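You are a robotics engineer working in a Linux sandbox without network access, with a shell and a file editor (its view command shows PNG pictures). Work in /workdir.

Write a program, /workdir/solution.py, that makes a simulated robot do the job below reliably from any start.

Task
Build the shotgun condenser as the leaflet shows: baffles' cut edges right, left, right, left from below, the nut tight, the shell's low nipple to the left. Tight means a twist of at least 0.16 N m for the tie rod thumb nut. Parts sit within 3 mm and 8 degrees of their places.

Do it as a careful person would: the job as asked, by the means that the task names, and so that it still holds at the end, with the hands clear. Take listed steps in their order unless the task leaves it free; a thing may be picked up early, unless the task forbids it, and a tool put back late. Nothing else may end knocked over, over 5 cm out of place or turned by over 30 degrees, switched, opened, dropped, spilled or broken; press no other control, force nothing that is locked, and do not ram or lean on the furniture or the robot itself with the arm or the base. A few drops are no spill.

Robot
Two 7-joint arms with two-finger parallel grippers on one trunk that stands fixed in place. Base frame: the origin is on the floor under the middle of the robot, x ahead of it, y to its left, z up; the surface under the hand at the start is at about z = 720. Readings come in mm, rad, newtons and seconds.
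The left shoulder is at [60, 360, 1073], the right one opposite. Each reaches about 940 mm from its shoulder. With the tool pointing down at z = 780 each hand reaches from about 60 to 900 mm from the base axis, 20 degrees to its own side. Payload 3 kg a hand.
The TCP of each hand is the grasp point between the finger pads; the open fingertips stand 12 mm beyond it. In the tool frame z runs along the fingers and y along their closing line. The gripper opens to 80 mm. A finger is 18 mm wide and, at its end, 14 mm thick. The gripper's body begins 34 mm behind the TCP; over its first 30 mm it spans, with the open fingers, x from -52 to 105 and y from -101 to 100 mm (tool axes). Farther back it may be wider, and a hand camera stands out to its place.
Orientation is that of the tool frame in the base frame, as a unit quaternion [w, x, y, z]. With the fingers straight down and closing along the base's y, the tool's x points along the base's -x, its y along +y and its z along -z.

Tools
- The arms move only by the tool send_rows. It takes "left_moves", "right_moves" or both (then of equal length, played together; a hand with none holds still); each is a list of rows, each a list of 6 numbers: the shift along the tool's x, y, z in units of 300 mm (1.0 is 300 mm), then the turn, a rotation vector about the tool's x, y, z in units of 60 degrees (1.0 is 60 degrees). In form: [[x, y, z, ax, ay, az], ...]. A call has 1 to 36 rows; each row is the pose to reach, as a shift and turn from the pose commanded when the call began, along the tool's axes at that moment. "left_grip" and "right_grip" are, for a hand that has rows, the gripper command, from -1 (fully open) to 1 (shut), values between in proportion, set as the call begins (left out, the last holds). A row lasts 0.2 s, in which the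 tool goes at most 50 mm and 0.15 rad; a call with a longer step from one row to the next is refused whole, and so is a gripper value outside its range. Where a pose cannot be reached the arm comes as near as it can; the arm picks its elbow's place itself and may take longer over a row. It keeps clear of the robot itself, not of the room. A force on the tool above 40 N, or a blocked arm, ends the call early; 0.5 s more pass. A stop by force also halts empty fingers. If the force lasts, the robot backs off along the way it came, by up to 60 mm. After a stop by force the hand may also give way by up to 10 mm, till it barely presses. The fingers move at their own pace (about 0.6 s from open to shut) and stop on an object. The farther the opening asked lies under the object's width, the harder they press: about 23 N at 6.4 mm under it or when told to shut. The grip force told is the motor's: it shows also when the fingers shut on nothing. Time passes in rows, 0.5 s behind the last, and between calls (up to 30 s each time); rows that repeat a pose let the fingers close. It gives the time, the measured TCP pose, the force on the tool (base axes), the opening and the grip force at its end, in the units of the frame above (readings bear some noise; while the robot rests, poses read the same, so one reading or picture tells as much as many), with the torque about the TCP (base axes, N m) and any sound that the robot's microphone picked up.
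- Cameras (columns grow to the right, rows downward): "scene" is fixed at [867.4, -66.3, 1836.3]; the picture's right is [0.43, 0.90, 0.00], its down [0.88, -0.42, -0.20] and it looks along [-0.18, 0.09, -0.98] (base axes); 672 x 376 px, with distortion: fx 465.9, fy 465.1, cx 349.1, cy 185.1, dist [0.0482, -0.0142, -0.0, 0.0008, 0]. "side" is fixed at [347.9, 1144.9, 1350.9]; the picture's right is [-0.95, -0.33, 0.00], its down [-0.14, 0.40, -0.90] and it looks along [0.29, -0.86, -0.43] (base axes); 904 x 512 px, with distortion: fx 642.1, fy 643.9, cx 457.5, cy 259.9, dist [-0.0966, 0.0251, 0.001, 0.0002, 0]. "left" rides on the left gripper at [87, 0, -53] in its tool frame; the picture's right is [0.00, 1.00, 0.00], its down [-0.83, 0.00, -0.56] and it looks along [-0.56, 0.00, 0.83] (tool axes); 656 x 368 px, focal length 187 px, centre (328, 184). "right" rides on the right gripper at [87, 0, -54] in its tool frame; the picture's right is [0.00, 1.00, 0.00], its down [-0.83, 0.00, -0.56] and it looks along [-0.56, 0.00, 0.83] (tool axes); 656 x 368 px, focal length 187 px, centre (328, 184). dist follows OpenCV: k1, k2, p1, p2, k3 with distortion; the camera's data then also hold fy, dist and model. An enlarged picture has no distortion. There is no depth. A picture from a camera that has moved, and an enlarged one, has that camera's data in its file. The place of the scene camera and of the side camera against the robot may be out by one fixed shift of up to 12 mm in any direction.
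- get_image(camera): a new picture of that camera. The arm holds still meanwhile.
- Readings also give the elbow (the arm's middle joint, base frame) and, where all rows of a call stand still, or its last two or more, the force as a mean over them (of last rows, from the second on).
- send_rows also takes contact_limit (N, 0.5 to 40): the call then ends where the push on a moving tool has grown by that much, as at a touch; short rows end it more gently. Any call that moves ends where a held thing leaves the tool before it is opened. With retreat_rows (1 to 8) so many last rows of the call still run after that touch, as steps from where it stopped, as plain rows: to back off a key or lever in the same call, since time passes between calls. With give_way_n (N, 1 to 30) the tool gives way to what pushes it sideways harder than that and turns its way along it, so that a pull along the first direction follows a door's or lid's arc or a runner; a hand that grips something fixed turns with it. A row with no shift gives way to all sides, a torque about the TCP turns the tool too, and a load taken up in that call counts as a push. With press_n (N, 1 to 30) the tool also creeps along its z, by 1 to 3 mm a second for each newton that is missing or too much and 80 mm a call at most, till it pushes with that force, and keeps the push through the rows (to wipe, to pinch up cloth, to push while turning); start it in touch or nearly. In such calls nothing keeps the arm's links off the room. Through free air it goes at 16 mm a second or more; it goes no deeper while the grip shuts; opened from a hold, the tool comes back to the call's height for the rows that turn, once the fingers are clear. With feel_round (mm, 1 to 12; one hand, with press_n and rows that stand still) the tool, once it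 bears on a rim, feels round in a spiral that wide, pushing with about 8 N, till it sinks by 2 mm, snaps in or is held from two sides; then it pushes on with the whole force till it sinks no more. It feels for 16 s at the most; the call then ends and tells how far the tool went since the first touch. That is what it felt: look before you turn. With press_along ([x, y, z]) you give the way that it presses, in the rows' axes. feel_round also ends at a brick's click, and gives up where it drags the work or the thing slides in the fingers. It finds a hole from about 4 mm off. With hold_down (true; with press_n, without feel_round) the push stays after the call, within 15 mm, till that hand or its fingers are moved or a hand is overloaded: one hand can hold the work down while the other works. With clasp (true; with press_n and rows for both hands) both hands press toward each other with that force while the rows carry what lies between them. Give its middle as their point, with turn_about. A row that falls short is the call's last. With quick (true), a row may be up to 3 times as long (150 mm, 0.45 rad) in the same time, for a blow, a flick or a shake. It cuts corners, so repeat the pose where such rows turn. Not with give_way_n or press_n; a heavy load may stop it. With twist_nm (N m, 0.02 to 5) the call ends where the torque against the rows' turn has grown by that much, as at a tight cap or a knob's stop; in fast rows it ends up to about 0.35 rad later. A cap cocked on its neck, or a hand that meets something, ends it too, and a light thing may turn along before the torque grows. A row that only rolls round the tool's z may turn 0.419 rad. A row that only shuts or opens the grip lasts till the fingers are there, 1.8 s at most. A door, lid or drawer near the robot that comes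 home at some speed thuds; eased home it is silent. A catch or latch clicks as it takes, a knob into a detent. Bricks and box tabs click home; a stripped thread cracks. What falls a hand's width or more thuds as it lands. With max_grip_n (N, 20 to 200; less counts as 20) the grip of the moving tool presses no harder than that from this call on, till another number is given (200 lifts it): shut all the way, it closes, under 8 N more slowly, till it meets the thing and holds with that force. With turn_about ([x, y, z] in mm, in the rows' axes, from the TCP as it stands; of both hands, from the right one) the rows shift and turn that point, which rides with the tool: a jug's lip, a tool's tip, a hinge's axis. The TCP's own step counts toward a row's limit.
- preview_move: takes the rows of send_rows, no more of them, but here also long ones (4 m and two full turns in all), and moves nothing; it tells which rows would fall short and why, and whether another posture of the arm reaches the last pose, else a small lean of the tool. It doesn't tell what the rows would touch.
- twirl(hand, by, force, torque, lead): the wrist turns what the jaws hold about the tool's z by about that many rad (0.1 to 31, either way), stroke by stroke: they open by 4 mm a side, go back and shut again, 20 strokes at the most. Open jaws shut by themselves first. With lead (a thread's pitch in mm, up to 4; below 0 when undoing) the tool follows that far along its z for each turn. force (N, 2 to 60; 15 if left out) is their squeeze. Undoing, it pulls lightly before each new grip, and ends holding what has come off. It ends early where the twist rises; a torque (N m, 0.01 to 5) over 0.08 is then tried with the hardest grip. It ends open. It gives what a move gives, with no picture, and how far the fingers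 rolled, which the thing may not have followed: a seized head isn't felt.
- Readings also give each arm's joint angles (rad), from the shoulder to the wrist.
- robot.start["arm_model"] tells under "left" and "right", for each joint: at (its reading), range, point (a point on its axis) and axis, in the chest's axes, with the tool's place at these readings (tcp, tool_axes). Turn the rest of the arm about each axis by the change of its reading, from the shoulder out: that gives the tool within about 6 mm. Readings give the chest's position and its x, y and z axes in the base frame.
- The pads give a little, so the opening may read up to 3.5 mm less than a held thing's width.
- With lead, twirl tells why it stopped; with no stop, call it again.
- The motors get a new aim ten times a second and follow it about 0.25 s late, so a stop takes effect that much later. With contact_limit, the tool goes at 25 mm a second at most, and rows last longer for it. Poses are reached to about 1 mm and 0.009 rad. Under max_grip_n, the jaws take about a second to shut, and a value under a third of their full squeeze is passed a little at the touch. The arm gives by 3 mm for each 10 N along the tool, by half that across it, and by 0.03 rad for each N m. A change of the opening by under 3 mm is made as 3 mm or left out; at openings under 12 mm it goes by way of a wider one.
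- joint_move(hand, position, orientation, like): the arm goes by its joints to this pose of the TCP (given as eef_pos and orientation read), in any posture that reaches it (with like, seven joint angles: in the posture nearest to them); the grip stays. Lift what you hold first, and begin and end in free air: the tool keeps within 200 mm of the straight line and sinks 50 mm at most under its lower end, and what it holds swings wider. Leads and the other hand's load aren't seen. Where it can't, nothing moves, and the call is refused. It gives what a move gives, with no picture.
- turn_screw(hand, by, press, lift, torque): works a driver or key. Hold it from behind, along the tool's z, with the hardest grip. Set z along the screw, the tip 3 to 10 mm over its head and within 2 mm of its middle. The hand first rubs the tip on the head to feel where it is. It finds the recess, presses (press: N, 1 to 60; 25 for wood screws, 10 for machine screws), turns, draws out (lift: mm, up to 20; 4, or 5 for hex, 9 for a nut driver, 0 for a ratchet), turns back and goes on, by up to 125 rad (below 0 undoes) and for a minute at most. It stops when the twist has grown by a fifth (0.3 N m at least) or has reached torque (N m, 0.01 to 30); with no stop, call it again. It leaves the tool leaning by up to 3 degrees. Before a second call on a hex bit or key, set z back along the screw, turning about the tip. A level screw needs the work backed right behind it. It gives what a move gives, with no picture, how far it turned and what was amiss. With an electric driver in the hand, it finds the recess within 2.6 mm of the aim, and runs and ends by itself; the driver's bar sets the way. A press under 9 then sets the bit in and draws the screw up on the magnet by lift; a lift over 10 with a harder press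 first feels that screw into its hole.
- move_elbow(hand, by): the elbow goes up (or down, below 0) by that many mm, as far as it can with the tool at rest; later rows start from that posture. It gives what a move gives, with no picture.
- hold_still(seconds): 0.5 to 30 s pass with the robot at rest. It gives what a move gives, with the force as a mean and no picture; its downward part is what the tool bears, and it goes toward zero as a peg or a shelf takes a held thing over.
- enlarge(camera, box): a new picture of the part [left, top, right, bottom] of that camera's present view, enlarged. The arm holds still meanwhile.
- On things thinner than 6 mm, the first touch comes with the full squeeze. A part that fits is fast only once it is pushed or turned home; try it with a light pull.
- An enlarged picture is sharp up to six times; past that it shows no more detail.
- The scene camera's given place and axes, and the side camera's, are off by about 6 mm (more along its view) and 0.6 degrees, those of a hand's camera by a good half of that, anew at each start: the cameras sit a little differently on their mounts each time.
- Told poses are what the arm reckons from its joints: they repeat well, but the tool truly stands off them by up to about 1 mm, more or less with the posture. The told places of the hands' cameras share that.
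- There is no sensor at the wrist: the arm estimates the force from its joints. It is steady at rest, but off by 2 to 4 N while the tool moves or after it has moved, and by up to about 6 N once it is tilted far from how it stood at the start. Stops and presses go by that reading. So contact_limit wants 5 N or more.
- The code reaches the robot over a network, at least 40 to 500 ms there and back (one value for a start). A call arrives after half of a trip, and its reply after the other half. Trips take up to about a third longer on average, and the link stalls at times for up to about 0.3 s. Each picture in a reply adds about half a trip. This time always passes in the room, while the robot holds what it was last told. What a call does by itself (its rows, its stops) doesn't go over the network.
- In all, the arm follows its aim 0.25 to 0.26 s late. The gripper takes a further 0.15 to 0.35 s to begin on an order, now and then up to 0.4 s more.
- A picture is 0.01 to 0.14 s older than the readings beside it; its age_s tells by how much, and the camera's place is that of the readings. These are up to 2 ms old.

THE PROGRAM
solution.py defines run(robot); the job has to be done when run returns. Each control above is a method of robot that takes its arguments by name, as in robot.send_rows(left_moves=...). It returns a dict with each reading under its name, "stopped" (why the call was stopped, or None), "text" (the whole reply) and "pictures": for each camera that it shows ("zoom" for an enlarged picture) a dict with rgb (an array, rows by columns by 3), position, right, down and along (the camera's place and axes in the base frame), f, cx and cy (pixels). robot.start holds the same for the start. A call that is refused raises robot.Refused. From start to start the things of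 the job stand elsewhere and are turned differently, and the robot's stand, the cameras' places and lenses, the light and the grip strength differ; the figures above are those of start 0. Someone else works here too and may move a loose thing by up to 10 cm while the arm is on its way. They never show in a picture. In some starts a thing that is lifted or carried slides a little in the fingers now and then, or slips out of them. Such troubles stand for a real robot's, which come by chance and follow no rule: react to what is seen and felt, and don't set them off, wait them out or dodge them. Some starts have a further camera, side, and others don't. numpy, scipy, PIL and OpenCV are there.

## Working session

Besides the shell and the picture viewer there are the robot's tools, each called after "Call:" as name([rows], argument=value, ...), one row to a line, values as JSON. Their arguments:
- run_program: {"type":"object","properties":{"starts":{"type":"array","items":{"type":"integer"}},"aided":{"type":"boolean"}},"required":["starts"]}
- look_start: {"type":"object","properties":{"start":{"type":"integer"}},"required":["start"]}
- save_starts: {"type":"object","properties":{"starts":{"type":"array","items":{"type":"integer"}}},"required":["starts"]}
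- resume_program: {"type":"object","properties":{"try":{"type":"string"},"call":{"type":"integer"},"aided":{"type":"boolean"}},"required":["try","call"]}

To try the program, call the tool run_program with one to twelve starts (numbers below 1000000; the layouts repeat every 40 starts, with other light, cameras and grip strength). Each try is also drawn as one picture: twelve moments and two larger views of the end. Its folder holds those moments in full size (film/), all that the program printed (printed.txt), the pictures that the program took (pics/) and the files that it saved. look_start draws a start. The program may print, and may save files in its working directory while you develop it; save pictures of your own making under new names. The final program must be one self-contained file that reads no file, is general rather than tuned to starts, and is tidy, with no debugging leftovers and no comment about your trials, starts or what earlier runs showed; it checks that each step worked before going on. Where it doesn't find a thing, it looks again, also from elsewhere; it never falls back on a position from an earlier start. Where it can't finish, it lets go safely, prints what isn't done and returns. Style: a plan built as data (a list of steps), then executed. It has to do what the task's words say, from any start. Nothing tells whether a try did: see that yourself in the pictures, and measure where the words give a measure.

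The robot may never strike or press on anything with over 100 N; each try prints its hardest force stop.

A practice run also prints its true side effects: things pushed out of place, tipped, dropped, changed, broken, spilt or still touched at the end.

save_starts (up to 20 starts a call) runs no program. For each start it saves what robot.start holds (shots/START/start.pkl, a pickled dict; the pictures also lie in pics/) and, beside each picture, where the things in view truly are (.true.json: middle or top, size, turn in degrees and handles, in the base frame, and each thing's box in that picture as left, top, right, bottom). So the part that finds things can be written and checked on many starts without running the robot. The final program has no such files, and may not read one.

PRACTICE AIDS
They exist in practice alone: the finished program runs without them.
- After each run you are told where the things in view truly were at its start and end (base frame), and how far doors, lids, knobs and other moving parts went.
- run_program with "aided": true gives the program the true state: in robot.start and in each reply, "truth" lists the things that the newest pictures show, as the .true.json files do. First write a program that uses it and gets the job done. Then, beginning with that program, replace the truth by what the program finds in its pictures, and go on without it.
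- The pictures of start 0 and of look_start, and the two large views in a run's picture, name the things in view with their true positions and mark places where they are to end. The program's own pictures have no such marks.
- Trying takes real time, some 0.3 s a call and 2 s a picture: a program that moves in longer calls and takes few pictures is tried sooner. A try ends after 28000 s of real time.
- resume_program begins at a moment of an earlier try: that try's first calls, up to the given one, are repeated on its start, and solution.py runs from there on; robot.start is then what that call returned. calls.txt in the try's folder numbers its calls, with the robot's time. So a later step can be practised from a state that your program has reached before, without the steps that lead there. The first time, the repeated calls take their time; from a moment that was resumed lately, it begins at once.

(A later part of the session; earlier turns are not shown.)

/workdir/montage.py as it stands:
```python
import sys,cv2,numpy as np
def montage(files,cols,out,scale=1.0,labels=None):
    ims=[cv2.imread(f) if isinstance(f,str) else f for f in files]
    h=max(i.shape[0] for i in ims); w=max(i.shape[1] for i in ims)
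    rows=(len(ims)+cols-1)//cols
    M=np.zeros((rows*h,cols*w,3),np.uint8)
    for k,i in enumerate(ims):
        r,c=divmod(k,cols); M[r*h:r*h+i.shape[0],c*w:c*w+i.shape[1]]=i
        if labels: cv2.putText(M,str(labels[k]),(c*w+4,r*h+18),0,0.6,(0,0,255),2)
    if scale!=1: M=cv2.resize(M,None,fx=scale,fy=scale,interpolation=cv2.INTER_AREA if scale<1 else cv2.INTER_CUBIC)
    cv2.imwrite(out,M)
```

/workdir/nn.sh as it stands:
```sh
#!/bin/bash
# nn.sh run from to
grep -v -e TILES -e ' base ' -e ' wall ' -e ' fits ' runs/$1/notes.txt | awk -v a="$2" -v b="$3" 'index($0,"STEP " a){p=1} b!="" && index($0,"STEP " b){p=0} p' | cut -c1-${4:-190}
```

View /workdir/runs/016_start2/film.png

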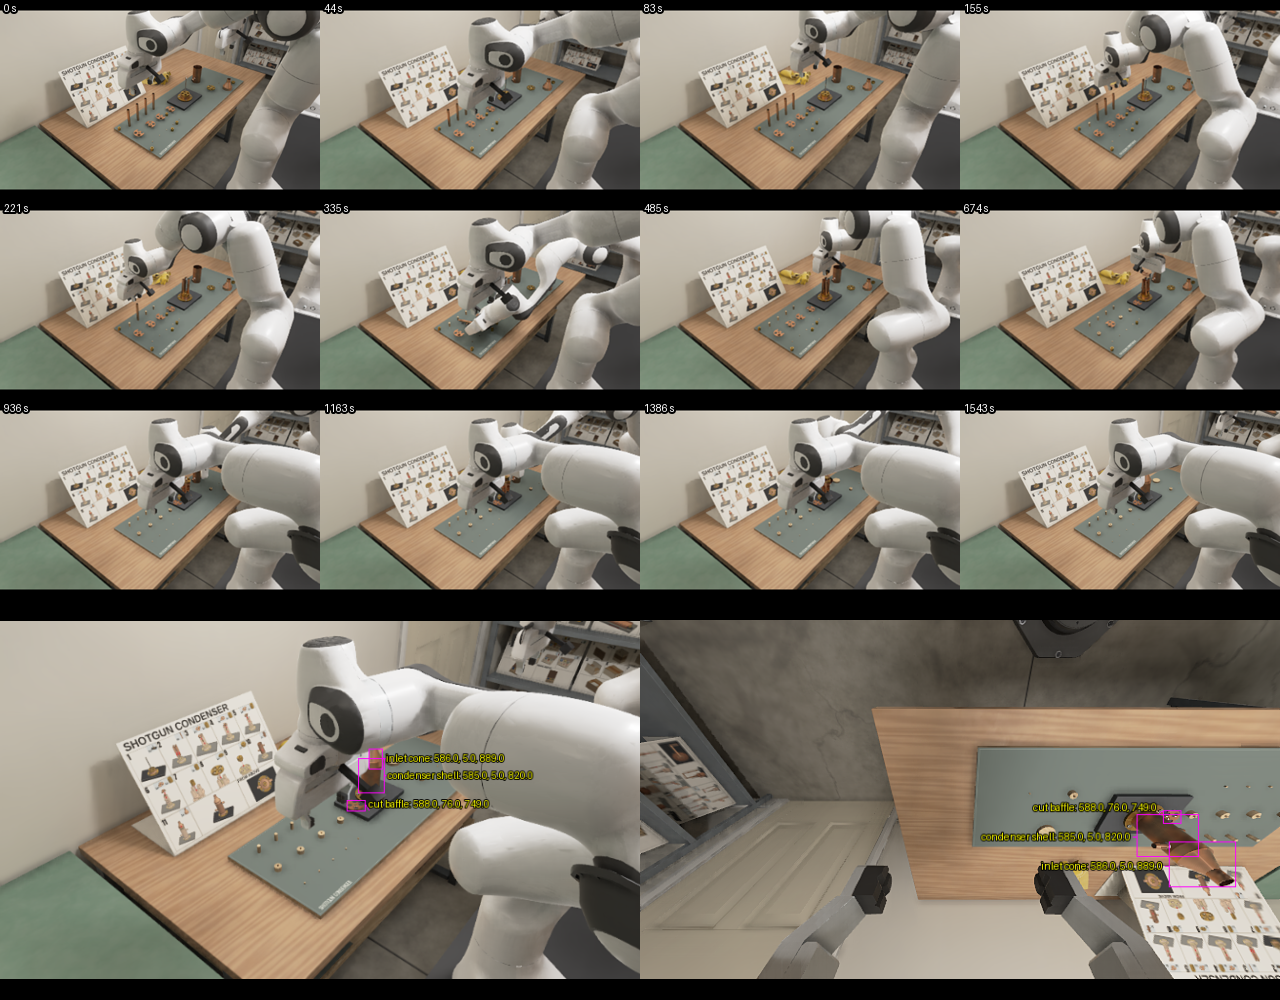

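```bash
cd /workdir && ./nn.sh 016_start2 "shell" "hands clear" 200 | head -120; cat t28.py; cat dev.py
```

```text
1345.2 c561 p206 STEP shell, low nipple left
1345.2 c561 p206 choose 8.93 right [66.4 -219.9 -0.0 -0.0 -0.0 -0.1] pick [15.00 0.00 -0.00] hold [0.00 0.00 99.00] 0 open 66.4 drop [15.00 -0.00 0.00] [0.00 0.00 36.00] seat 0
1356.3 c564 p207 confirm shell 0.81 [66.4 -219.9 -0.0 -0.0 -0.0 -0.1] -> [67.6 -219.7 -2.2 -0.3 -0.1 1.0]
1356.3 c564 p207 choose 9.18 right [67.6 -219.7 -2.2 -0.3 -0.1 1.0] pick [16.00 -0.00 -0.00] hold [0.00 0.00 99.00] 0 open 66.4 drop [15.00 -0.00 0.00] [0.00 0.00 36.00] seat 0
1365.5 c566 p207 gap 54.2 40.5
1365.5 c566 p207 convey [127, 127, 127, 133, 145, 240, 267, 267, 267, 267]
1371.4 c568 p207 TOLD send_rows ['heard: thud']
1371.4 c568 p207 INJECT row 17 of 19
1371.4 c568 p207 MISHAP injected drop
1371.4 c568 p207 AT [-2.00 -1.00 220.00] low 168
1374.6 c572 p208 seat 0.12[-0.1 0.2 1.0 0.1 0.1 -0.8] 0.13[-0.2 0.2 1.3 0.1 0.0 10.0]
1379.9 c576 p209 seat 0.06[0.3 0.2 -1.1 -0.7 -0.6 0.2] 0.17[0.8 0.8 2.5 0.6 -0.4 -1.2]
1386.1 c579 p210 seat 0.06[-0.1 0.0 1.4 -0.0 1.1 1.4] 0.08[-0.7 -0.3 2.5 -0.3 0.4 12.3]
1386.1 c579 p210 MISHAP the shell is not on its seat
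1396.5 c584 p212 leads shell [0] [(0.5, [-17, -8, 74]), (0.5, [-17, -8, 74]), (0.43, [-30, 0, 74]), (0.42, [-17, 7, 100])]
1396.5 c585 p213 confirm shell 0.4 [-30.0 -0.4 22.0 0.0 -0.0 0.0] -> [-15.6 -7.7 22.0 0.0 -0.0 -72.2]
1396.5 c585 p213 leads shell [90] [(0.62, [123, -166, 27]), (np.float64(0.47), [-10, 54, 43]), (0.4, [-15, -7, 75]), (0.4, [-15, -8, 75]), (0.39, [-16, 8, 75]), (0.38, [-15, -3, 75])]
1396.5 c586 p214 confirm shell 0.81 [74.3 -149.2 26.9 14.5 89.2 -14.5] -> [75.2 -149.7 26.9 -4.9 91.8 -35.5]
1396.5 c587 p215 confirm shell 0.42 [-61.6 54.0 42.9 -0.0 90.0 0.0] -> [-63.0 54.0 42.9 -36.6 84.5 -36.5]
1396.5 c588 p216 confirm shell 0.38 [-66.2 -3.2 74.9 -0.6 90.0 0.6] -> [-16.9 -7.6 48.0 -0.0 -0.0 -104.3]
1423.7 c590 p217 confirm shell 0.74 [75.2 -149.7 26.9 -4.9 91.8 -35.5] -> [74.1 -149.7 27.7 -4.5 91.8 -34.9]
1423.7 c590 p217 choose 100.42 right [74.1 -149.7 27.7 -4.5 91.8 -34.9] pick [-20.00 -20.00 -0.00] hold [-3.40 -1.60 96.40] 70 open 66.4 drop [60.00 70.00 -0.00] [30.00 -140.00 0.00] upright 0
1435.6 c592 p218 confirm shell 0.75 [74.1 -149.7 27.7 -4.5 91.8 -34.9] -> [73.7 -149.4 27.2 -5.4 91.9 -36.2]
1442.5 c594 p218 gap 53.9 41.4
1442.5 c594 p218 convey [123, 123, 123, 124, 124, 124, 124, 125, 126, 127, 127, 127, 127, 124, 124, 124, 124, 124, 124]
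1449.1 c597 p219 miss [3.13 5.35 19.96] [2.82 -1.30 0.36]
1452.5 c600 p220 miss [0.30 0.70 0.01] [0.03 -0.35 0.46]
1456.7 c601 p220 lowered -0.59 [-0.7, -0.6, 3.9]
1456.7 c603 p221 still held 0.76
1462.5 c605 p221 choose 9.55 right [30.0 -140.0 0.0 0.0 -0.0 34.8] pick [35.00 0.00 -0.00] hold [0.00 0.00 99.00] 0 open 66.4 drop [-0.00 -0.00 0.00] [0.00 0.00 36.00] seat 0
1469.8 c607 p222 confirm shell 0.78 [30.0 -140.0 0.0 0.0 -0.0 34.8] -> [30.7 -141.0 -0.0 -0.0 -0.0 34.5]
1477.1 c609 p222 gap 54.2 40.9
1477.1 c609 p222 convey [145, 234, 267, 267, 267, 267]
1481.0 c613 p223 miss [-0.88 -0.71 18.95] [-0.17 0.22 0.51]
1485.2 c617 p224 miss [0.26 -0.03 0.06] [0.17 -0.13 -0.22]
1501.7 c619 p224 lowered -0.15 [-2.9, -1.8, 4.7]
1501.7 c621 p225 still held 0.79
1506.7 c625 p226 seat 0.80[0.4 0.0 -0.2 -0.1 0.0 0.1] 0.80[0.4 0.0 -0.2 -0.1 0.0 0.1]
1506.7 c625 p226 STEP cone
1506.7 c625 p226 choose 3.63 right [-128.6 -268.7 0.0 0.0 -0.0 -0.0] pick [15.00 0.00 -0.00] hold [0.00 0.00 64.00] 0 open 34.6 drop [30.00 -0.00 0.00] [0.00 0.00 123.30] seat 0
1513.3 c627 p227 confirm cone 0.86 [-128.6 -268.7 0.0 0.0 -0.0 -0.0] -> [-130.2 -269.1 0.0 -0.0 -0.0 -0.0]
1518.5 c629 p227 gap 22.1 40.4
1518.5 c629 p227 convey [87, 90, 91, 91, 91, 106, 106, 106, 118, 128, 203, 232, 232, 232, 232]
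1524.1 c633 p228 miss [-1.02 0.32 9.60] [0.28 -0.15 0.25]
1531.9 c634 p228 lowered 0.25 [-2.2, -1.8, 5.1]
1531.9 c636 p229 still held 0.89
1537.0 c638 p229 SHORT [0.6 0.4 212.5 -46.0 174.0 -0.3] [1.2 0.1 209.5 -46.1 174.0 -0.2] 0 [-0.094, 0.565, 0.794, 1.82, -0.489, 0.962, 0.396]
1537.0 c641 p230 seat 0.82[-0.1 0.0 0.0 0.0 -0.2 -0.0] 0.82[-0.1 0.0 0.0 0.0 -0.2 -0.0]
from dev import *
import re
KINDS={k.name:k for k in (TUBE,SPACER,BAFFLE,SHEET,NUT,SHELL,CONE)}
def pose_of(v): return shift(*v[:3])@turn(v[3:],1.0)
def confirms(d):
    out={}
    for l in open(d+'/notes.txt'):
        m=re.match(r'\s*[\d.]+ c\d+ p(\d+) confirm ([a-z ]+) ([-\d.]+) \[(.*?)\] -> \[(.*?)\]',l)
        if m: out[int(m[1])]=(m[2],float(m[3]),pose_of(np.array(m[4].split(),float)),pose_of(np.array(m[5].split(),float)))
    return out
if __name__=='__main__':
    ims=[];lab=[]
    for a in sys.argv[1:]:
        s,k=a.split(':'); k=int(k); d='runs/'+s.replace('/','_start'); r=Run(d); c=confirms(d).get(k); im=r.img(k).copy()
        if c: overlay(im,r.view(k),KINDS[c[0]].body,c[3],(0,255,0))
        ims.append(im); lab.append(f'{a} '+(f'{c[0]} {c[1]}' if c else ''))
    montage(ims,3,'v/a.png',0.7,lab)
import glob,json,pickle,time,sys
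import numpy as np, cv2
from montage import montage
exec(''.join(open(p).read()+'\n' for p in sorted(glob.glob('src/[0-9]*.py'))))
np.set_printoptions(precision=2,suppress=True,linewidth=170)
def show(p): return np.r_[p[:3, 3], rotation_of(p)].round(1)
def note(*a): pass
class Run:
    def __init__(s,d):
        s.d=d if d.startswith('runs') else sorted(glob.glob(f'runs/*_start{d}'))[-1]
        s.log=pickle.load(open(s.d+'/log.pkl','rb')); s.files=sorted(glob.glob(s.d+'/pics/*_zoom.png'),key=lambda f:int(f.split('/')[-1].split('_')[0]))
    def span(s,k):
        a=sum(l.get('count',1) for l in s.log[:k]); return s.files[a:a+s.log[k].get('count',1)]
    def pic(s,k):
        F=s.span(k); p=json.load(open(F[-1][:-3]+'json')); p['cy']=json.load(open(F[0][:-3]+'json'))['cy']; p['rgb']=s.img(k)[:,:,::-1].copy(); return p
    def view(s,k):
        l=s.log[k]; return View(s.pic(k),l['station'],l['mount'],Solids(l['blockers']))
    def img(s,k): return pieced([cv2.imread(f) for f in s.span(k)]).clip(0,255).astype(np.uint8)
def overlay(im,v,shape,pose,col=(255,0,0),k=1):
    for p in v.outline(shape,pose)[1]:
        if abs(p).max()<4000: cv2.circle(im,(int((p[0]+.5)*k*8-4),int((p[1]+.5)*k*8-4)),7,col,-1,cv2.LINE_AA,3)
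    return im
```

```bash
cd /workdir && python3 t28.py 016/2:207 016/2:218 016/2:222 016/2:226 016/2:230 016/2:225
```

```text
(no output)
```

View /workdir/v/a.png

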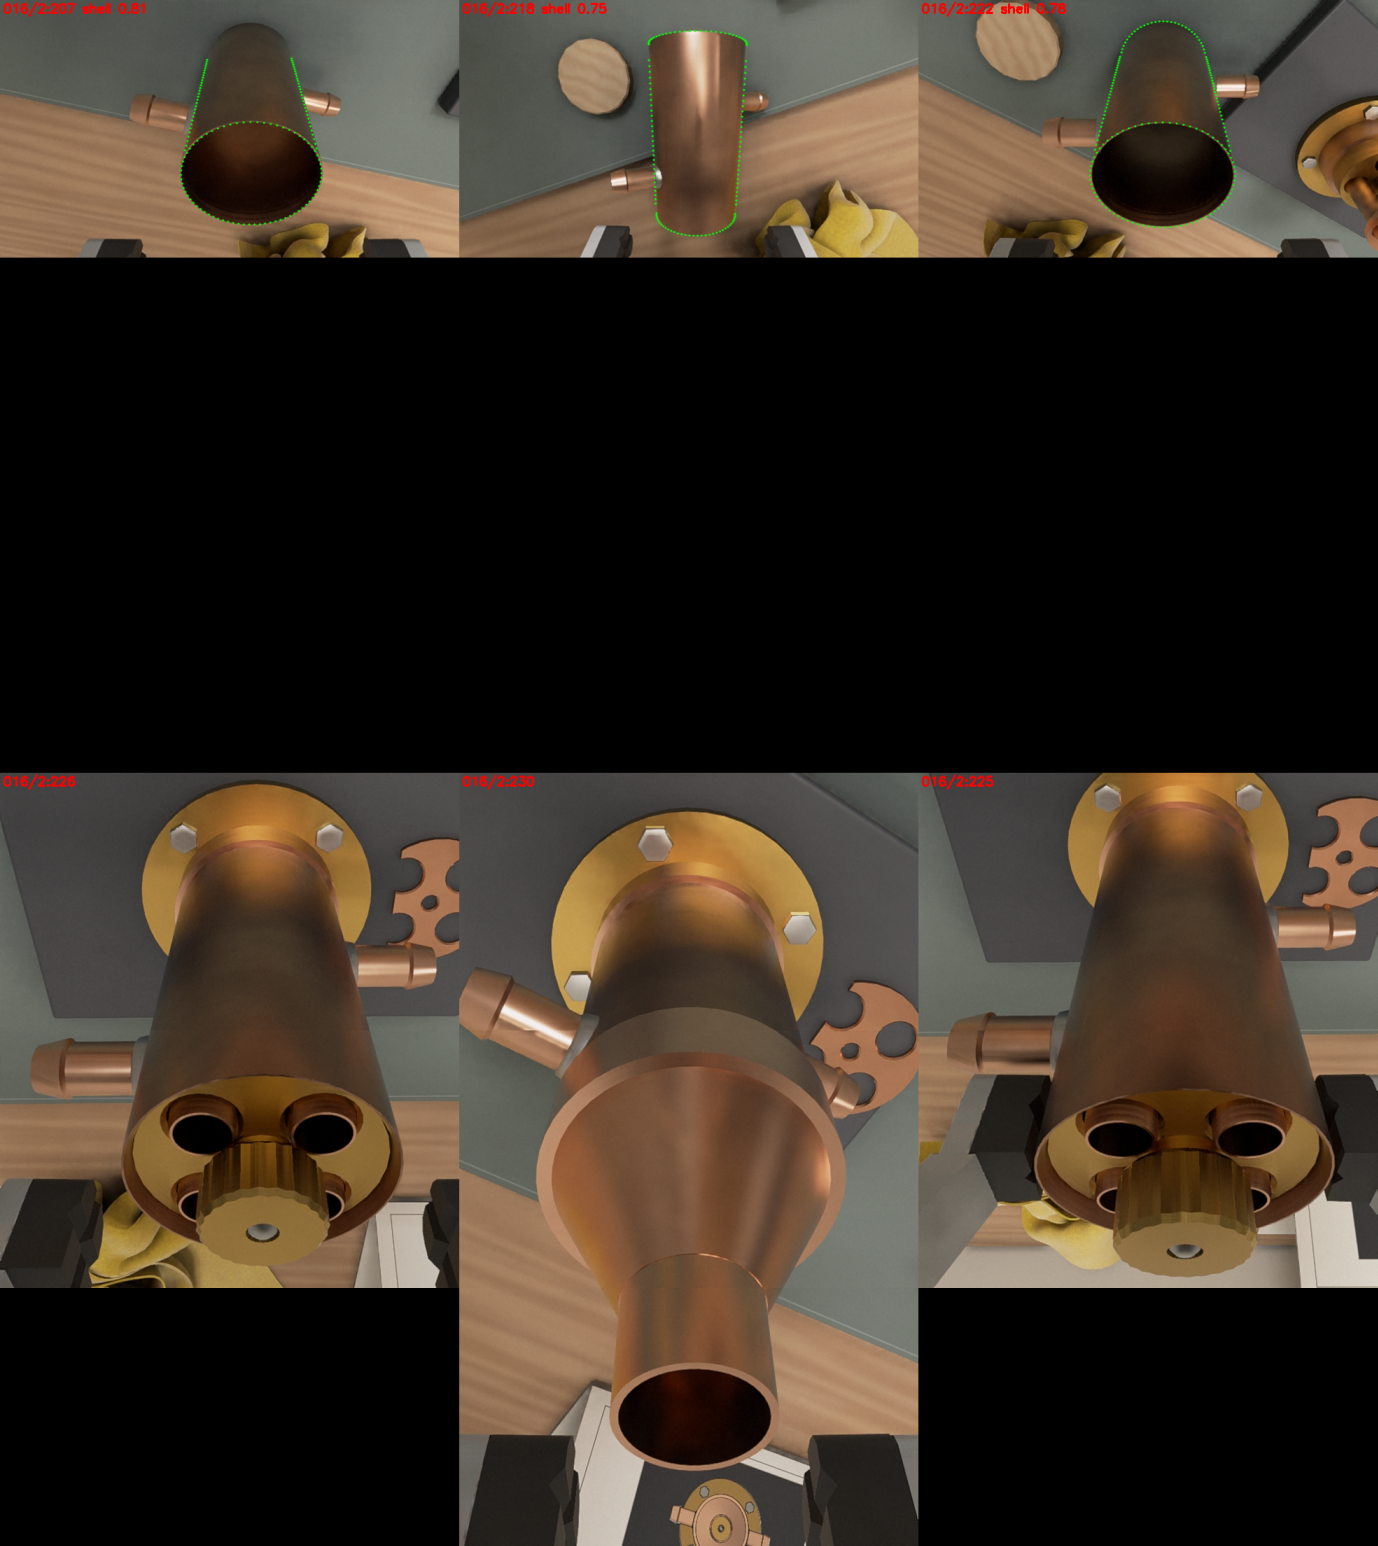

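```bash
cd /workdir && ./nn.sh 016_start7 "baffle 1" "baffle 4" 210 | grep -v -e ' miss ' -e 'convey' | head -90
```

```text
 389.0 c249 p115 STEP baffle 1, cut edge right
 389.0 c249 p115 choose 4.48 left [0.1 214.2 12.0 0.0 -0.0 -179.9] pick [-90.00 0.00 0.00] hold [0.00 0.00 5.00] 0 open 61.7 drop [-90.00 -0.00 0.00] [0.00 0.00 125.00] seat 0
 398.4 c251 p116 confirm baffle 0.76 [0.1 214.2 12.0 0.0 -0.0 -179.9] -> [1.0 214.2 12.0 -0.0 -0.0 179.9]
 404.4 c253 p116 gap 48.8 22.4
 408.4 c255 p116 INJECT row 10 of 16
 408.4 c255 p116 MISHAP injected drop
 408.4 c255 p116 AT [0.00 83.00 143.00] low 142
 415.1 c259 p117 confirm baffle 0.06 [0.0 215.0 12.0 0.0 0.0 180.0] -> [-1.8 212.8 16.0 0.0 -0.0 -179.6]
 415.1 c263 p121 leads baffle [0] [(0.72, [0, 0, 49]), (0.68, [0, 0, 49]), (0.38, [-11, 9, 49])]
 415.1 c263 p121 leads baffle [] []
 434.5 c265 p122 confirm baffle 0.98 [0.2 134.1 12.0 -0.0 -0.0 -0.0] -> [1.0 131.7 19.5 -0.1 -24.8 -178.0]
 434.5 c266 p123 confirm spacer 0.92 [-74.8 175.3 0.0 0.0 -0.0 -0.0] -> [-74.5 175.2 0.0 -0.0 -0.0 -0.0]
 434.5 c267 p124 confirm spacer 0.94 [-12.3 62.1 16.0 -0.0 -0.0 -0.0] -> [-12.2 60.9 16.0 -0.0 -0.0 -0.0]
 434.5 c267 p124 REVIEW moved []
 439.2 c269 p125 confirm baffle 0.94 [0.0 135.0 12.0 0.0 0.0 0.0] -> [1.1 133.0 21.1 1.2 29.5 177.3]
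 439.2 c270 p126 confirm baffle 0.07 [0.0 215.0 12.0 0.0 0.0 180.0] -> [-11.2 206.7 16.0 -0.0 -0.0 93.9]
 439.2 c274 p130 leads baffle [0] [(0.45, [1, 132, 17]), (0.39, [0, 135, 1])]
 439.2 c275 p131 confirm baffle 0.96 [-0.2 135.4 0.0 -0.0 0.0 -128.8] -> [0.8 132.5 21.1 0.5 -26.9 -177.7]
 439.2 c275 p131 leads baffle [] []
 471.3 c277 p132 confirm baffle 0.91 [0.0 135.0 12.0 0.0 0.0 0.0] -> [0.3 131.6 20.8 -0.8 -25.6 -178.1]
 471.3 c278 p133 confirm baffle 0.1 [0.0 215.0 12.0 0.0 0.0 180.0] -> [7.5 206.9 16.0 -0.0 0.0 -178.7]
 471.3 c287 p142 leads baffle [0] [(0.73, [-1, 1, 49]), (0.45, [-1, 135, 1]), (0.44, [-1, 135, 1])]
 471.3 c288 p143 confirm baffle 0.91 [-1.3 134.7 0.0 0.0 -0.0 -131.6] -> [0.7 132.0 20.1 -0.4 -25.1 -178.1]
 471.3 c289 p144 confirm baffle 0.42 [-1.3 134.7 0.0 -0.0 0.0 -121.1] -> [-0.3 133.3 22.0 -0.0 -0.0 11.9]
 471.3 c289 p144 leads baffle [] []
 471.3 c289 p144 choose 5.04 left [-0.1 373.8 12.0 -0.0 -0.0 -179.9] pick [-90.00 0.00 -0.00] hold [0.00 0.00 5.00] 0 open 61.7 drop [-90.00 -0.00 0.00] [0.00 0.00 125.00] seat 0
 523.0 c291 p145 confirm baffle 0.84 [-0.1 373.8 12.0 -0.0 -0.0 -179.9] -> [0.6 374.6 12.0 0.0 -0.0 180.0]
 528.4 c293 p145 gap 48.8 22.2
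 533.7 c297 p146 twist 0.88 0.1
 536.5 c301 p147 twist 0.92 0.08
 542.2 c302 p147 lowered -0.0 [-1.1, -0.7, -1.3]
 544.9 c307 p148 seat 0.72[-0.2 -0.2 -0.0 -0.1 0.1 0.4] 0.72[-0.2 -0.1 -0.0 -0.1 0.1 0.4]
 544.9 c307 p148 STEP spacer 2
 544.9 c307 p148 choose 5.94 left [63.0 417.8 0.0 -0.0 -0.0 -0.0] pick [-15.00 0.00 0.00] hold [0.00 0.00 17.00] 0 open 26.4 drop [0.00 -0.00 0.00] [0.00 0.00 140.50] seat 0
 553.6 c309 p149 confirm spacer 0.86 [63.0 417.8 0.0 -0.0 -0.0 -0.0] -> [63.4 419.6 0.0 -0.0 -0.0 -0.0]
 557.8 c311 p149 gap 14.7 21.6
 568.0 c316 p150 lowered 0.0 [-0.8, 0.3, -0.3]
 568.0 c318 p151 still held 0.81
 571.5 c323 p152 seat 0.80[0.0 -0.1 0.4 0.2 -0.3 0.0] 0.80[0.1 -0.1 0.2 0.2 -0.3 0.0]
 571.5 c323 p152 STEP baffle 2, cut edge left
 571.5 c323 p152 choose 12.92 left [0.0 294.1 12.0 -0.0 0.0 0.1] pick [-75.00 0.00 -0.00] hold [0.00 0.00 5.00] 0 open 61.7 drop [-75.00 -0.00 0.00] [0.00 0.00 125.00] seat 0
 581.0 c325 p153 confirm baffle 0.81 [0.0 294.1 12.0 -0.0 0.0 0.1] -> [0.9 294.5 12.0 0.0 0.0 -0.0]
 586.2 c327 p153 gap 48.8 21.2
 590.9 c331 p154 twist 0.92 -0.28
 593.6 c335 p155 twist 0.93 -0.46
 599.2 c336 p155 lowered 0.0 [-0.7, -1.5, -0.9]
 602.0 c341 p156 seat 0.70[0.2 0.4 -0.0 0.2 0.0 0.3] 0.71[0.2 0.4 -0.0 0.2 0.0 0.3]
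 602.0 c341 p156 STEP spacer 3
 602.0 c341 p156 choose 7.92 left [-74.5 175.2 0.0 -0.0 -0.0 -0.0] pick [-90.00 0.00 0.00] hold [0.00 0.00 17.00] 0 open 26.4 drop [0.00 -0.00 0.00] [0.00 0.00 140.50] seat 0
 608.8 c343 p157 confirm spacer 0.86 [-74.5 175.2 0.0 -0.0 -0.0 -0.0] -> [-74.0 175.6 0.0 0.0 -0.0 0.0]
 613.0 c345 p157 gap 14.7 21.9
 621.9 c350 p158 lowered 0.0 [-0.4, -0.8, 0.3]
 621.9 c352 p159 still held 0.79
 625.3 c357 p160 seat 0.84[0.0 0.1 -0.2 -0.7 0.1 -0.0] 0.84[0.0 0.0 -0.3 -0.7 0.1 -0.0]
 625.3 c357 p160 STEP baffle 3, cut edge right
 625.3 c357 p160 choose 8.25 left [1.0 131.7 19.5 -0.1 -24.8 -178.0] pick [-90.00 16.00 -0.00] hold [0.00 0.00 5.00] 0 open 61.7 drop [-90.00 -0.00 0.00] [0.00 0.00 125.00] seat 0
 630.8 c359 p161 confirm baffle 0.74 [1.0 131.7 19.5 -0.1 -24.8 -178.0] -> [0.9 134.6 14.3 -0.0 0.4 -179.9]
 630.8 c359 p161 choose 4.32 left [0.9 134.6 14.3 -0.0 0.4 -179.9] pick [-90.00 -0.00 -0.00] hold [0.00 0.00 5.00] 0 open 61.7 drop [-90.00 -0.00 0.00] [0.00 0.00 125.00] seat 0
 639.2 c361 p162 confirm baffle 0.75 [0.9 134.6 14.3 -0.0 0.4 -179.9] -> [0.7 134.8 16.1 -0.0 0.4 -179.9]
 645.3 c363 p162 gap 49.3 21.9
 649.0 c367 p163 twist 0.88 0.04
 651.7 c371 p164 twist 0.91 -0.52
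 657.4 c372 p164 lowered 0.0 [-0.4, 0.8, -0.7]
 660.5 c377 p165 seat 0.73[0.0 0.1 2.0 -0.1 0.0 -1.0] 0.74[0.0 0.0 2.0 -0.1 0.0 -1.0]
 660.5 c377 p165 STEP spacer 4
 660.5 c377 p165 choose 8.94 left [-89.7 438.4 -12.0 0.0 -0.0 -0.0] pick [-90.00 -0.00 0.00] hold [0.00 0.00 17.00] 0 open 26.4 drop [0.00 -0.00 0.00] [0.00 0.00 140.50] seat 0
 667.7 c379 p166 confirm spacer 0.86 [-89.7 438.4 -12.0 0.0 -0.0 -0.0] -> [-89.6 439.2 -12.0 0.0 0.0 0.0]
 672.0 c381 p166 gap 14.7 22.1
 682.5 c386 p167 lowered 0.0 [-0.8, -0.3, -0.2]
 682.5 c388 p168 still held 0.81
 685.8 c393 p169 seat 0.78[0.4 0.3 1.5 -0.1 0.1 0.0] 0.77[0.4 0.3 1.7 -0.2 0.1 -0.0]
```

```bash
cd /workdir && cat src/40_hand.py src/30_vision.py; for d in runs/01[2-6]_*; do grep -H MISHAP $d/notes.txt | grep -v injected | sed 's/.*MISHAP//' ; done | sort | uniq -c | sort -rn
```

```text
# ---------------------------------------------------------------- the hands

SHOULDERS = {"left": (60, 360, 1073), "right": (60, -360, 1073)}
EASIEST_YAW = {"left": -45, "right": 45}
UPPER_ARM, FOREARM, WRIST_BACK, WRIST_OFFSET = 326.0, 393.0, 207.0, 88.0
WRIST_YAW_RANGE, LEAST_WRIST_BEND = 150.0, -13.0
TABLE_HEIGHT, UNWINDING_HEIGHT, FULL_OPENING = 720.0, 1120.0, 80.0


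class Mishap(Exception):
    """Something did not go as planned; the step is to be tried again."""


class Hand:
    """An arm with its gripper and camera. Its poses are given in the station's frame."""

    def __init__(self, robot, side):
        self.robot, self.side = robot, side
        self.mount, self.calibrated = np.eye(4), False
        self.unreached, self.shortfalls = [], 0
        self.set_station(shift(z=TABLE_HEIGHT - TABLE_Z))
        self.read(robot.start)
        self.aim = self.measured
        self.first_pose, self.first_joints = self.measured, robot.start[f"{side}_joint angles"]
        self.lens = robot.start["pictures"][side]
        self.camera_in_tool = inverse(self.measured) @ told_pose(self.lens)

    def read(self, reply):
        w, *xyz = reply[f"{self.side}_orientation"]
        self.measured = shift(*reply[f"{self.side}_eef_pos"])
        self.measured[:3, :3] = Rotation.from_quat([*xyz, w]).as_matrix()
        self.gap = reply[f"{self.side}_finger_gap"]
        self.reply = reply

    def follow(self, reply, aim=None):
        """Takes in a reply; the aim is kept only where the arm has got there."""
        self.read(reply)
        arrived = aim is not None and not reply["stopped"] and np.less(apart(aim, self.measured), (1.8, 1.0)).all()
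        self.aim = aim if arrived else self.measured

    @property
    def pose(self):
        return inverse(self.station) @ self.aim

    @property
    def fingers(self):
        return finger_shape(round(self.gap)).solids.at(self.pose)

    def set_station(self, station):
        self.station, self.shoulder = station, apply(inverse(station), SHOULDERS[self.side])

    def heading(self, position):
        return bearing(position - self.shoulder)

    def yaw_strain(self, pose):
        return wrap(tool_angles(pose)[0] - self.heading(pose[:3, 3]) - EASIEST_YAW[self.side])

    def coordinates(self, pose):
        """Position, yaw, pitch and roll, with the yaw counted within the wrist's range."""
        angles = tool_angles(pose)
        angles[0] = wrap(angles[0], self.heading(pose[:3, 3]) + EASIEST_YAW[self.side])
        return np.r_[pose[:3, 3], angles]

    def wrist(self, pose):
        """The way from the shoulder to the wrist at this pose."""
        flange = apply(pose, -WRIST_BACK * Z) - self.shoulder
        return flange - WRIST_OFFSET * unit(flange - (flange @ pose[:3, 2]) * pose[:3, 2])

    def reach_left(self, pose):
        """How much farther the arm could stretch at this pose."""
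        return UPPER_ARM + FOREARM - np.linalg.norm(self.wrist(pose))

    def wrist_bend(self, pose):
        """How far the tool is bent down from the line of the forearm."""
        wrist = self.wrist(pose)
        span = np.linalg.norm(wrist)
        cosine = (span ** 2 + FOREARM ** 2 - UPPER_ARM ** 2) / (2 * span * FOREARM)
        return angle_between(wrist, pose[:3, 2]) - np.degrees(np.arccos(min(cosine, 1.0)))

    def reaches(self, pose):
        return (self.reach_left(pose) > 3 and abs(self.yaw_strain(pose)) < WRIST_YAW_RANGE
                and self.wrist_bend(pose) > LEAST_WRIST_BEND
                and not any(np.less(apart(pose, other), (150, 20)).all() for other in self.unreached))

    def within_reach(self, pose):
        """The pose, drawn toward the shoulder as far as it has to be."""
        inward = unit((self.shoulder - pose[:3, 3]) * (1, 1, 0))
        while self.reach_left(pose) < 8:
            pose = shift(*3 * inward) @ pose
        return pose

    def path(self, poses, step, step_angle=7.3):
        """Poses in small steps from the first of the given ones through the others."""
        corners, steps = [self.coordinates(pose) for pose in poses], []
        for a, b in zip(corners, corners[1:]):
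            count = max(np.linalg.norm(b[:3] - a[:3]) / step, np.linalg.norm(b[3:] - a[3:]) / step_angle)
            steps += list(np.linspace(a, b, int(count + 0.9999) + 1)[1:])
        return [shift(*c[:3]) @ tool_turn(*c[3:]) for c in steps or corners[-1:]]

    def rows(self, poses):
        changes = [inverse(self.pose) @ pose for pose in poses]
        return [np.r_[change[:3, 3] / 300, rotation_of(change) / 60].tolist() for change in changes]

    def send(self, rows, opening=None, **options):
        if opening is not None:
            options[f"{self.side}_grip"] = 1 - 2 * min(opening, FULL_OPENING) / FULL_OPENING
        return self.robot.send_rows(**{f"{self.side}_moves": rows}, **options)

    def move(self, *poses, step=45.0, opening=None, feel=None):
        """Goes through the poses. With feel, a touch of that many N ends the move and is reported."""
        options = {} if feel is None else {"contact_limit": feel}
        while poses:
            steps = self.path([self.pose, *poses], step)
            rows = list(itertools.takewhile(lambda row: np.linalg.norm(row[3:]) < 2.6, self.rows(steps[:36])))
            goal, poses = steps[len(rows) - 1], steps[len(rows):]
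            self.follow(self.send(rows, opening, **options), self.station @ goal)
            stopped = self.reply["stopped"]
            if stopped and (feel is None or "left the tool" in stopped):
                raise Mishap(stopped)
            if stopped:
                return True
            if np.greater(apart(self.pose, goal), (3, 2)).any(): note("SHORT", show(goal), show(self.pose), len(poses), self.reply[self.side + "_joint angles"])  #dev
            if np.greater(apart(self.pose, goal), (40, 20) if poses else (5, 3)).any():
                self.unreached.append(goal)
                self.shortfalls += 1
                raise Mishap("the arm fell short")
        return False

    def unwind(self):
        """Brings the arm back by its joints to the posture in which it began."""
        x, y, z, w = Rotation.from_matrix(self.first_pose[:3, :3]).as_quat()
        position = [*self.first_pose[:2, 3], UNWINDING_HEIGHT]
        self.follow(self.robot.joint_move(hand=self.side, position=position, orientation=[w, x, y, z],
                                          like=list(self.first_joints)))
        self.shortfalls = 0
        note("unwind", show(self.pose), told(self.reply), self.reply[self.side + "_joint angles"])  #dev

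    def grip(self, opening):
        """Opens or shuts the fingers; where a force cuts that short, the hand gives way and they go on."""
        for _ in range(3):
            self.follow(self.send([[0.0] * 6], opening), self.aim)
            if not self.reply["stopped"]:
                return

    def feel_in(self):
        """Feels round for the way down, with a part that bears on a rim."""
        down = -self.pose[2, :3]
        self.follow(self.send([[0.0] * 6] * 3, press_n=10, feel_round=3, press_along=down.tolist()))
        note("FEEL", [l for l in self.reply["text"].splitlines() if not l.startswith(("left", "right", "chest", "clock"))])  #dev

    def twirl(self, torque, pitch):
        """Turns a nut down its thread, stroke by stroke; tells whether the twist has risen."""
        self.follow(self.robot.twirl(hand=self.side, by=31, force=15, torque=torque, lead=pitch))
        note("twirl", show(self.pose), self.gap, told(self.reply))  #dev
        return bool(self.reply["stopped"])

    def roll(self, degrees, torque):
        """Turns the tool slowly about its own axis, till it meets that much twist at the most."""
        before = self.pose  #dev
        poses = [self.pose @ turn(Z, angle) for angle in np.linspace(0, degrees, 31)[1:]]
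        self.follow(self.send(self.rows(poses), twist_nm=torque))
        note("roll", torque, rotation_of(inverse(before) @ self.pose)[2], self.gap, self.reply[self.side + "_finger_force"], self.reply[self.side + "_moment"], self.reply["stopped"])  #dev

    def look(self, points, blockers, tiles=1):
        """A picture that just shows the points, pieced together from so many enlargements at the most."""
        size = np.array(self.lens["rgb"].shape[1::-1], float)
        local = apply(inverse(self.pose @ self.camera_in_tool @ self.mount), points)
        pixels = (self.lens["cx"], self.lens["cy"]) + self.lens["f"] * local[:, :2] / np.maximum(local[:, 2:], 20)
        low, high = np.clip([pixels.min(0) - 2, pixels.max(0) + 2], 0, size)
        tile = size * np.clip(max((high - low) / size / (1, tiles)), 1 / 6, 0.99)
        count = int(np.clip(np.ceil((high - low)[1] / tile[1] - 0.01), 1, size[1] // tile[1]))
        whole = tile * (1, count)
        corner = np.clip((low + high - whole) / 2, 0, size - whole)
        boxes = [np.r_[corner + tile * (0, k), corner + tile * (1, k + 1)].tolist() for k in range(count)]
        pictures = [self.robot.enlarge(camera=self.side, box=box)["pictures"]["zoom"] for box in boxes]
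        self.tiles = pictures  #dev
        picture = dict(pictures[-1], cy=pictures[0]["cy"], rgb=pieced([p["rgb"] for p in pictures]))
        self.aim = told_pose(picture) @ inverse(self.camera_in_tool)
        return View(picture, self.station, self.mount, blockers + self.fingers)
# ---------------------------------------------------------------- matching shapes to pictures

def told_pose(picture):
    """The camera's pose as the picture gives it."""
    u, _, vt = np.linalg.svd(np.array([picture["right"], picture["down"], picture["along"]], float).T)
    pose = shift(*picture["position"])
    pose[:3, :3] = u @ vt
    return pose


def pieced(tiles):
    """One picture of tiles that lie one above the other, their exposures evened out."""
    even = [tiles[0].astype(np.float32)]
    for tile in tiles[1:]:
        even.append(tile * np.median((even[-1][-2:].mean(0) + 1) / (tile[:2].mean(0) + 1), axis=0))
    whole = np.concatenate(even)
    return whole * np.mean(tiles) / whole.mean()


class View:
    """A picture and its camera in the station's frame; mount corrects the camera's told pose."""

    def __init__(self, picture, station, mount, blockers=None):
        self.told = inverse(station) @ told_pose(picture)
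        self.camera = self.told @ mount
        self.focal = picture["f"]
        self.centre = np.array([picture["cx"], picture["cy"]], float)
        self.image = cv2.GaussianBlur(picture["rgb"].astype(np.float32), (0, 0), 0.8)
        self.size = np.array(self.image.shape[1::-1])
        self.blockers = blockers
        self.fields = {}

    @property
    def eye(self):
        return self.camera[:3, 3]

    def local(self, points):
        return (np.asarray(points, float) - self.eye) @ self.camera[:3, :3]

    def project(self, points):
        local = self.local(points)
        return self.centre + self.focal * local[..., :2] / np.maximum(local[..., 2:], 1.0)

    def pixels_per_mm(self, point):
        return self.focal / max(self.local(point)[2], 20.0)

    def shows(self, pixels, margin=2):
        return ((pixels > margin) & (pixels < self.size - 1 - margin)).all(-1)

    def outline(self, shape, pose, blocked=True):
        """The shape's unhidden edge points, their pixels, and the edge's normals there."""
        points, tangents = shape.outline(pose, self.eye, self.blockers if blocked else None)
        pixels = self.project(points)
        along = unit(self.project(points + 0.1 * tangents) - pixels)
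        return points, pixels, along[:, ::-1] * (1, -1)

    def edge_field(self, scale):
        """Edge strength (0 to 1) and doubled edge angle as a complex picture, shrunk by scale."""
        if scale not in self.fields:
            image = cv2.resize(self.image, None, fx=1 / scale, fy=1 / scale, interpolation=cv2.INTER_AREA)
            if scale > 1:
                image = cv2.GaussianBlur(image, (0, 0), 0.6)
            slope = (cv2.Sobel(image, -1, 1, 0) + 1j * cv2.Sobel(image, -1, 0, 1)) / 8
            doubled = (slope * slope).sum(-1) / ((np.abs(slope) ** 2).sum(-1) + 16.0)
            self.fields[scale] = np.pad(doubled, 1).astype(np.complex64)
        return self.fields[scale]

    def samples(self, shape, pose, spacing, blocked=True):
        """Points and normals of the outline, no closer in the picture than about the spacing."""
        points, pixels, normals = self.outline(shape, pose, blocked)
        cells = np.round(pixels / (spacing * self.pixels_per_mm(pose[:3, 3])))
        chosen = np.sort(np.unique(cells @ (1, 1e4), return_index=True)[1])
        return points[chosen], normals[chosen]

    def agreement(self, shape, pose, offsets, tolerance, most_points):
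        """How well the picture's edges follow the outline, for each offset of the pose."""
        points, normals = self.samples(shape, pose, tolerance, blocked=np.ptp(offsets) < 40)
        chosen = np.linspace(0, len(points) - 1, min(len(points), most_points)).astype(int)
        return self.support(points[chosen], normals[chosen], offsets, tolerance)

    def support(self, points, normals, offsets, tolerance):
        """How well the picture has edges at the points, for each offset of them."""
        if len(points) < 8:
            return np.zeros(len(offsets))
        scale = int(np.clip(round(tolerance * self.pixels_per_mm(points.mean(0))), 1, 16))
        edge_field = self.edge_field(scale)
        local = (self.local(points)[None] + (offsets @ self.camera[:3, :3])[:, None]).astype(np.float32)
        zoom = np.float32(self.focal / scale) / np.maximum(local[..., 2], 1)
        origin = ((self.centre + 0.5) / scale + 1).astype(np.float32)
        columns = np.clip(local[..., 0] * zoom + origin[0], 0, edge_field.shape[1] - 1).astype(np.int32)
        rows = np.clip(local[..., 1] * zoom + origin[1], 0, edge_field.shape[0] - 1).astype(np.int32)
        expected = (normals[:, 0] - 1j * normals[:, 1]) ** 2
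        return (edge_field[rows, columns] * expected.astype(np.complex64)).real.mean(1)

    def nearest_edges(self, pixels, normals, reach):
        """The signed distance along each normal to the likeliest edge, and a weight for it."""
        steps = np.arange(-reach - 1, reach + 1.01, 0.5)
        line = pixels[:, None] + normals[:, None] * steps[:, None]
        along = (normals[:, ::-1] * (1, -1))[:, None]
        colours = sum(cv2.remap(self.image, (line + k * along).astype(np.float32), None, cv2.INTER_LINEAR,
                                borderMode=cv2.BORDER_REPLICATE) for k in (-1, 0, 1)) / 3
        slope = np.linalg.norm(colours[:, 2:] - colours[:, :-2], axis=2)
        before, here, after, steps = slope[:, :-2], slope[:, 1:-1], slope[:, 2:], steps[2:-2]
        merit = ((here >= after) & (here > before)) * np.minimum(here, 15) * np.exp(-(steps / reach) ** 2)
        best = np.arange(len(pixels)), merit.argmax(1)
        bend = np.minimum(before[best] - 2 * here[best] + after[best], -1e-6)
        distance = steps[best[1]] + np.clip(0.25 * (before[best] - after[best]) / bend, -0.5, 0.5)
        return distance, np.clip((here[best] - 1.5) / 5, 0, 1) * (merit[best] > 0)

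    def constraints(self, shape, pose, reach_mm):
        """Edge points, how their pixels move across the edge per mm, their misses and weights."""
        points, pixels, normals = self.outline(shape, pose)
        shown = self.shows(pixels)
        if not shown.any():
            return np.zeros((0, 3)), np.zeros((0, 3)), np.zeros(0), np.zeros(0), np.zeros(0)
        points, pixels, normals = points[shown], pixels[shown], normals[shown]
        reach = float(np.clip(round(reach_mm * self.pixels_per_mm(points.mean(0))), 2, 24))
        misses, weights = self.nearest_edges(pixels, normals, reach)
        depthwise = -((pixels - self.centre) * normals).sum(1, keepdims=True)
        slopes = np.hstack([self.focal * normals, depthwise]) / self.local(points)[:, 2:]
        return points, slopes @ self.camera[:3, :3].T, misses, weights, np.full(len(points), reach)


def motion_rows(points, slopes, pose):
    """How the edge pixels move with a twist in the pose's own axes."""
    axes = pose[:3, :3]
    return np.hstack([slopes @ axes, np.radians(np.cross(points - pose[:3, 3], slopes) @ axes)])


def robust_step(rows, misses, weights, reaches, spread, so_far):
    """The change that best explains the misses, held back by the prior's spread."""
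    prior = 1 / np.maximum(spread, 1e-4) ** 2
    step = np.zeros(len(prior))
    for _ in range(6):
        trust = weights / (1 + (3 * (misses - rows @ step) / reaches) ** 2) ** 2
        step = np.linalg.solve((rows.T * trust) @ rows + np.diag(prior), (rows.T * trust) @ misses - prior * so_far)
    return step


def quality(views, shape, pose):
    """The share of the outline that the pictures bear out, from about 0 to 1."""
    return float(np.mean([v.agreement(shape, pose, np.zeros((1, 3)), 0.25, 999)[0] for v in views]))


def refine(views, shape, pose, spread, pivot=None, reach=2.0):
    """Fits the pose to the edges; spread is its doubt as a twist about the pivot's axes."""
    pivot = pose if pivot is None else pivot
    relative, total = inverse(pivot) @ pose, np.zeros(6)
    for reach_mm in np.geomspace(reach, 0.35, 7):
        found = [v.constraints(shape, pivot @ relative, reach_mm) for v in views]
        points, slopes, *rest = map(np.concatenate, zip(*found))
        step = robust_step(motion_rows(points, slopes, pivot), *rest, np.array(spread, float), total)
        pivot, total = pivot @ twist(step), total + step
    return pivot @ relative


def search(views, shape, poses, offsets, tolerance, count=1, most_points=70):
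    """The best matches among the poses, each tried at all offsets, as (score, pose)."""
    matches = []
    for pose in poses:
        scores = sum(v.agreement(shape, pose, offsets, tolerance, most_points) for v in views) / len(views)
        for _ in range(count):
            best = scores.argmax()
            matches.append((float(scores[best]), shift(*offsets[best]) @ pose))
            scores[np.linalg.norm(offsets - offsets[best], axis=1) < 5 * tolerance] = -1
    return sorted(matches, key=lambda match: -match[0])


def grid(step, x=0.0, y=0.0, z=0.0):
    """Offsets within the given distances from zero."""
    axes = [step * np.arange(-int(size / step), int(size / step) + 1) for size in (x, y, z)]
    return np.stack(np.meshgrid(*axes), -1).reshape(-1, 3)


def calibrate(views, pose):
    """The base's pose and the camera's mount that together fit views from several sides."""
    spread = np.array([20, 20, 20, 0.1, 0.1, 5, 4, 4, 4, 0.5, 0.5, 0.5])
    mount, total = np.eye(4), np.zeros(12)
    seen = [search([v], BASE, [pose], grid(1.0, 14, 14), 1.0, most_points=200)[0][1] for v in views]
    for stage, reach_mm in enumerate((0, 0, 2.5, 2.0, 1.5, 1.0, 0.7, 0.5, 0.4, 0.4)):
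        blocks = []
        for view, rough in zip(views, seen):
            points, slopes, misses, weights, reaches = view.constraints(BASE, pose, reach_mm)
            if stage < 2:
                view_shift = view.told @ inverse(view.camera) @ (pose[:3, 3].tolist() + [1])
                misses = slopes @ (view.camera[:3, :3] @ view.told[:3, :3].T @ (rough[:3, 3] - view_shift[:3]))
                weights, reaches = np.full(len(points), 0.005), np.full(len(points), 60.0)
            rows = np.hstack([motion_rows(points, slopes, pose), -motion_rows(points, slopes, view.camera)])
            blocks.append((rows, misses, weights, reaches))
        step = robust_step(*map(np.concatenate, zip(*blocks)), spread, total)
        pose, mount, total = pose @ twist(step[:6]), mount @ twist(step[6:]), total + step
        for view in views:
            view.camera = view.told @ mount
    return pose, mount


     80  no hold on the spacer is to be had
     34  the arm fell short
     31  the tube is no longer where it was
     29  the part is not to be seen in the fingers
     29  the part has not gone on
     20  no hold on a tube is to be had
     19  no tube sheet is to be seen
     14  the spacer is no longer where it was
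     13  no tube is to be seen
     11  no hold on a cone is to be had
     10  the fingers met something on their way down
     10  no hold on a spacer is to be had
      9  the baffle is no longer where it was
      5  the shell is no longer where it was
      5  the nut is not tight on the tube sheet
      5  stopped in row 10 (left hand): the held thing left the tool; the commanded pose is now the measured one
      4  the thumb nut is no longer where it was
      4  stopped in row 9 (left hand): the held thing left the tool; the commanded pose is now the measured one
      4  stopped in row 8 (left hand): the held thing left the tool; the commanded pose is now the measured one
      4  stopped in row 7 (left hand): the held thing left the tool; the commanded pose is now the measured one
      4  stopped in row 6 (left hand): the held thing left the tool; the commanded pose is now the measured one
      4  stopped in row 11 (left hand): the held thing left the tool; the commanded pose is now the measured one
      3  the tube sheet is not on its seat
      3  the tube is not on its seat
      3  no baffle is to be seen
      2  the pictures of the baffle do not agree
      2  the fingers closed on nothing
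      2  the baffle is not on its seat
      2  stopped in row 9 (right hand): the held thing left the tool; the commanded pose is now the measured one
      2  stopped in row 8 (right hand): the held thing left the tool; the commanded pose is now the measured one
      2  stopped in row 7 (right hand): the held thing left the tool; the commanded pose is now the measured one
      2  stopped in row 13 (left hand): the held thing left the tool; the commanded pose is now the measured one
      1  the spacer is not on its seat
      1  the shell is not on its seat
      1  the pictures of the shell do not agree
      1  the part does not keep still over its place
      1  the part cannot be set down as it is held
      1  the part cannot be put down well as it is held
      1  stopped in row 4 (left hand): the held thing left the tool; the commanded pose is now the measured one
      1  stopped in row 20 (right hand): the held thing left the tool; the commanded pose is now the measured one
      1  stopped in row 19 (right hand): the held thing left the tool; the commanded pose is now the measured one
      1  stopped in row 17 (right hand): the held thing left the tool; the commanded pose is now the measured one
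      1  stopped in row 15 (right hand): the held thing left the tool; the commanded pose is now the measured one
      1  stopped in row 14 (right hand): the held thing left the tool; the commanded pose is now the measured one
      1  stopped in row 13 (right hand): the held thing left the tool; the commanded pose is now the measured one
      1  stopped in row 12 (right hand): the held thing left the tool; the commanded pose is now the measured one
      1  stopped in row 11 (right hand): the held thing left the tool; the commanded pose is now the measured one
      1  stopped in row 10 (right hand): the held thing left the tool; the commanded pose is now the measured one
      1  stopped in row 1 (left hand): the force on the tool passed its limit at 40 N (the readings are from after the stop); the commanded pose is now the measured one
```

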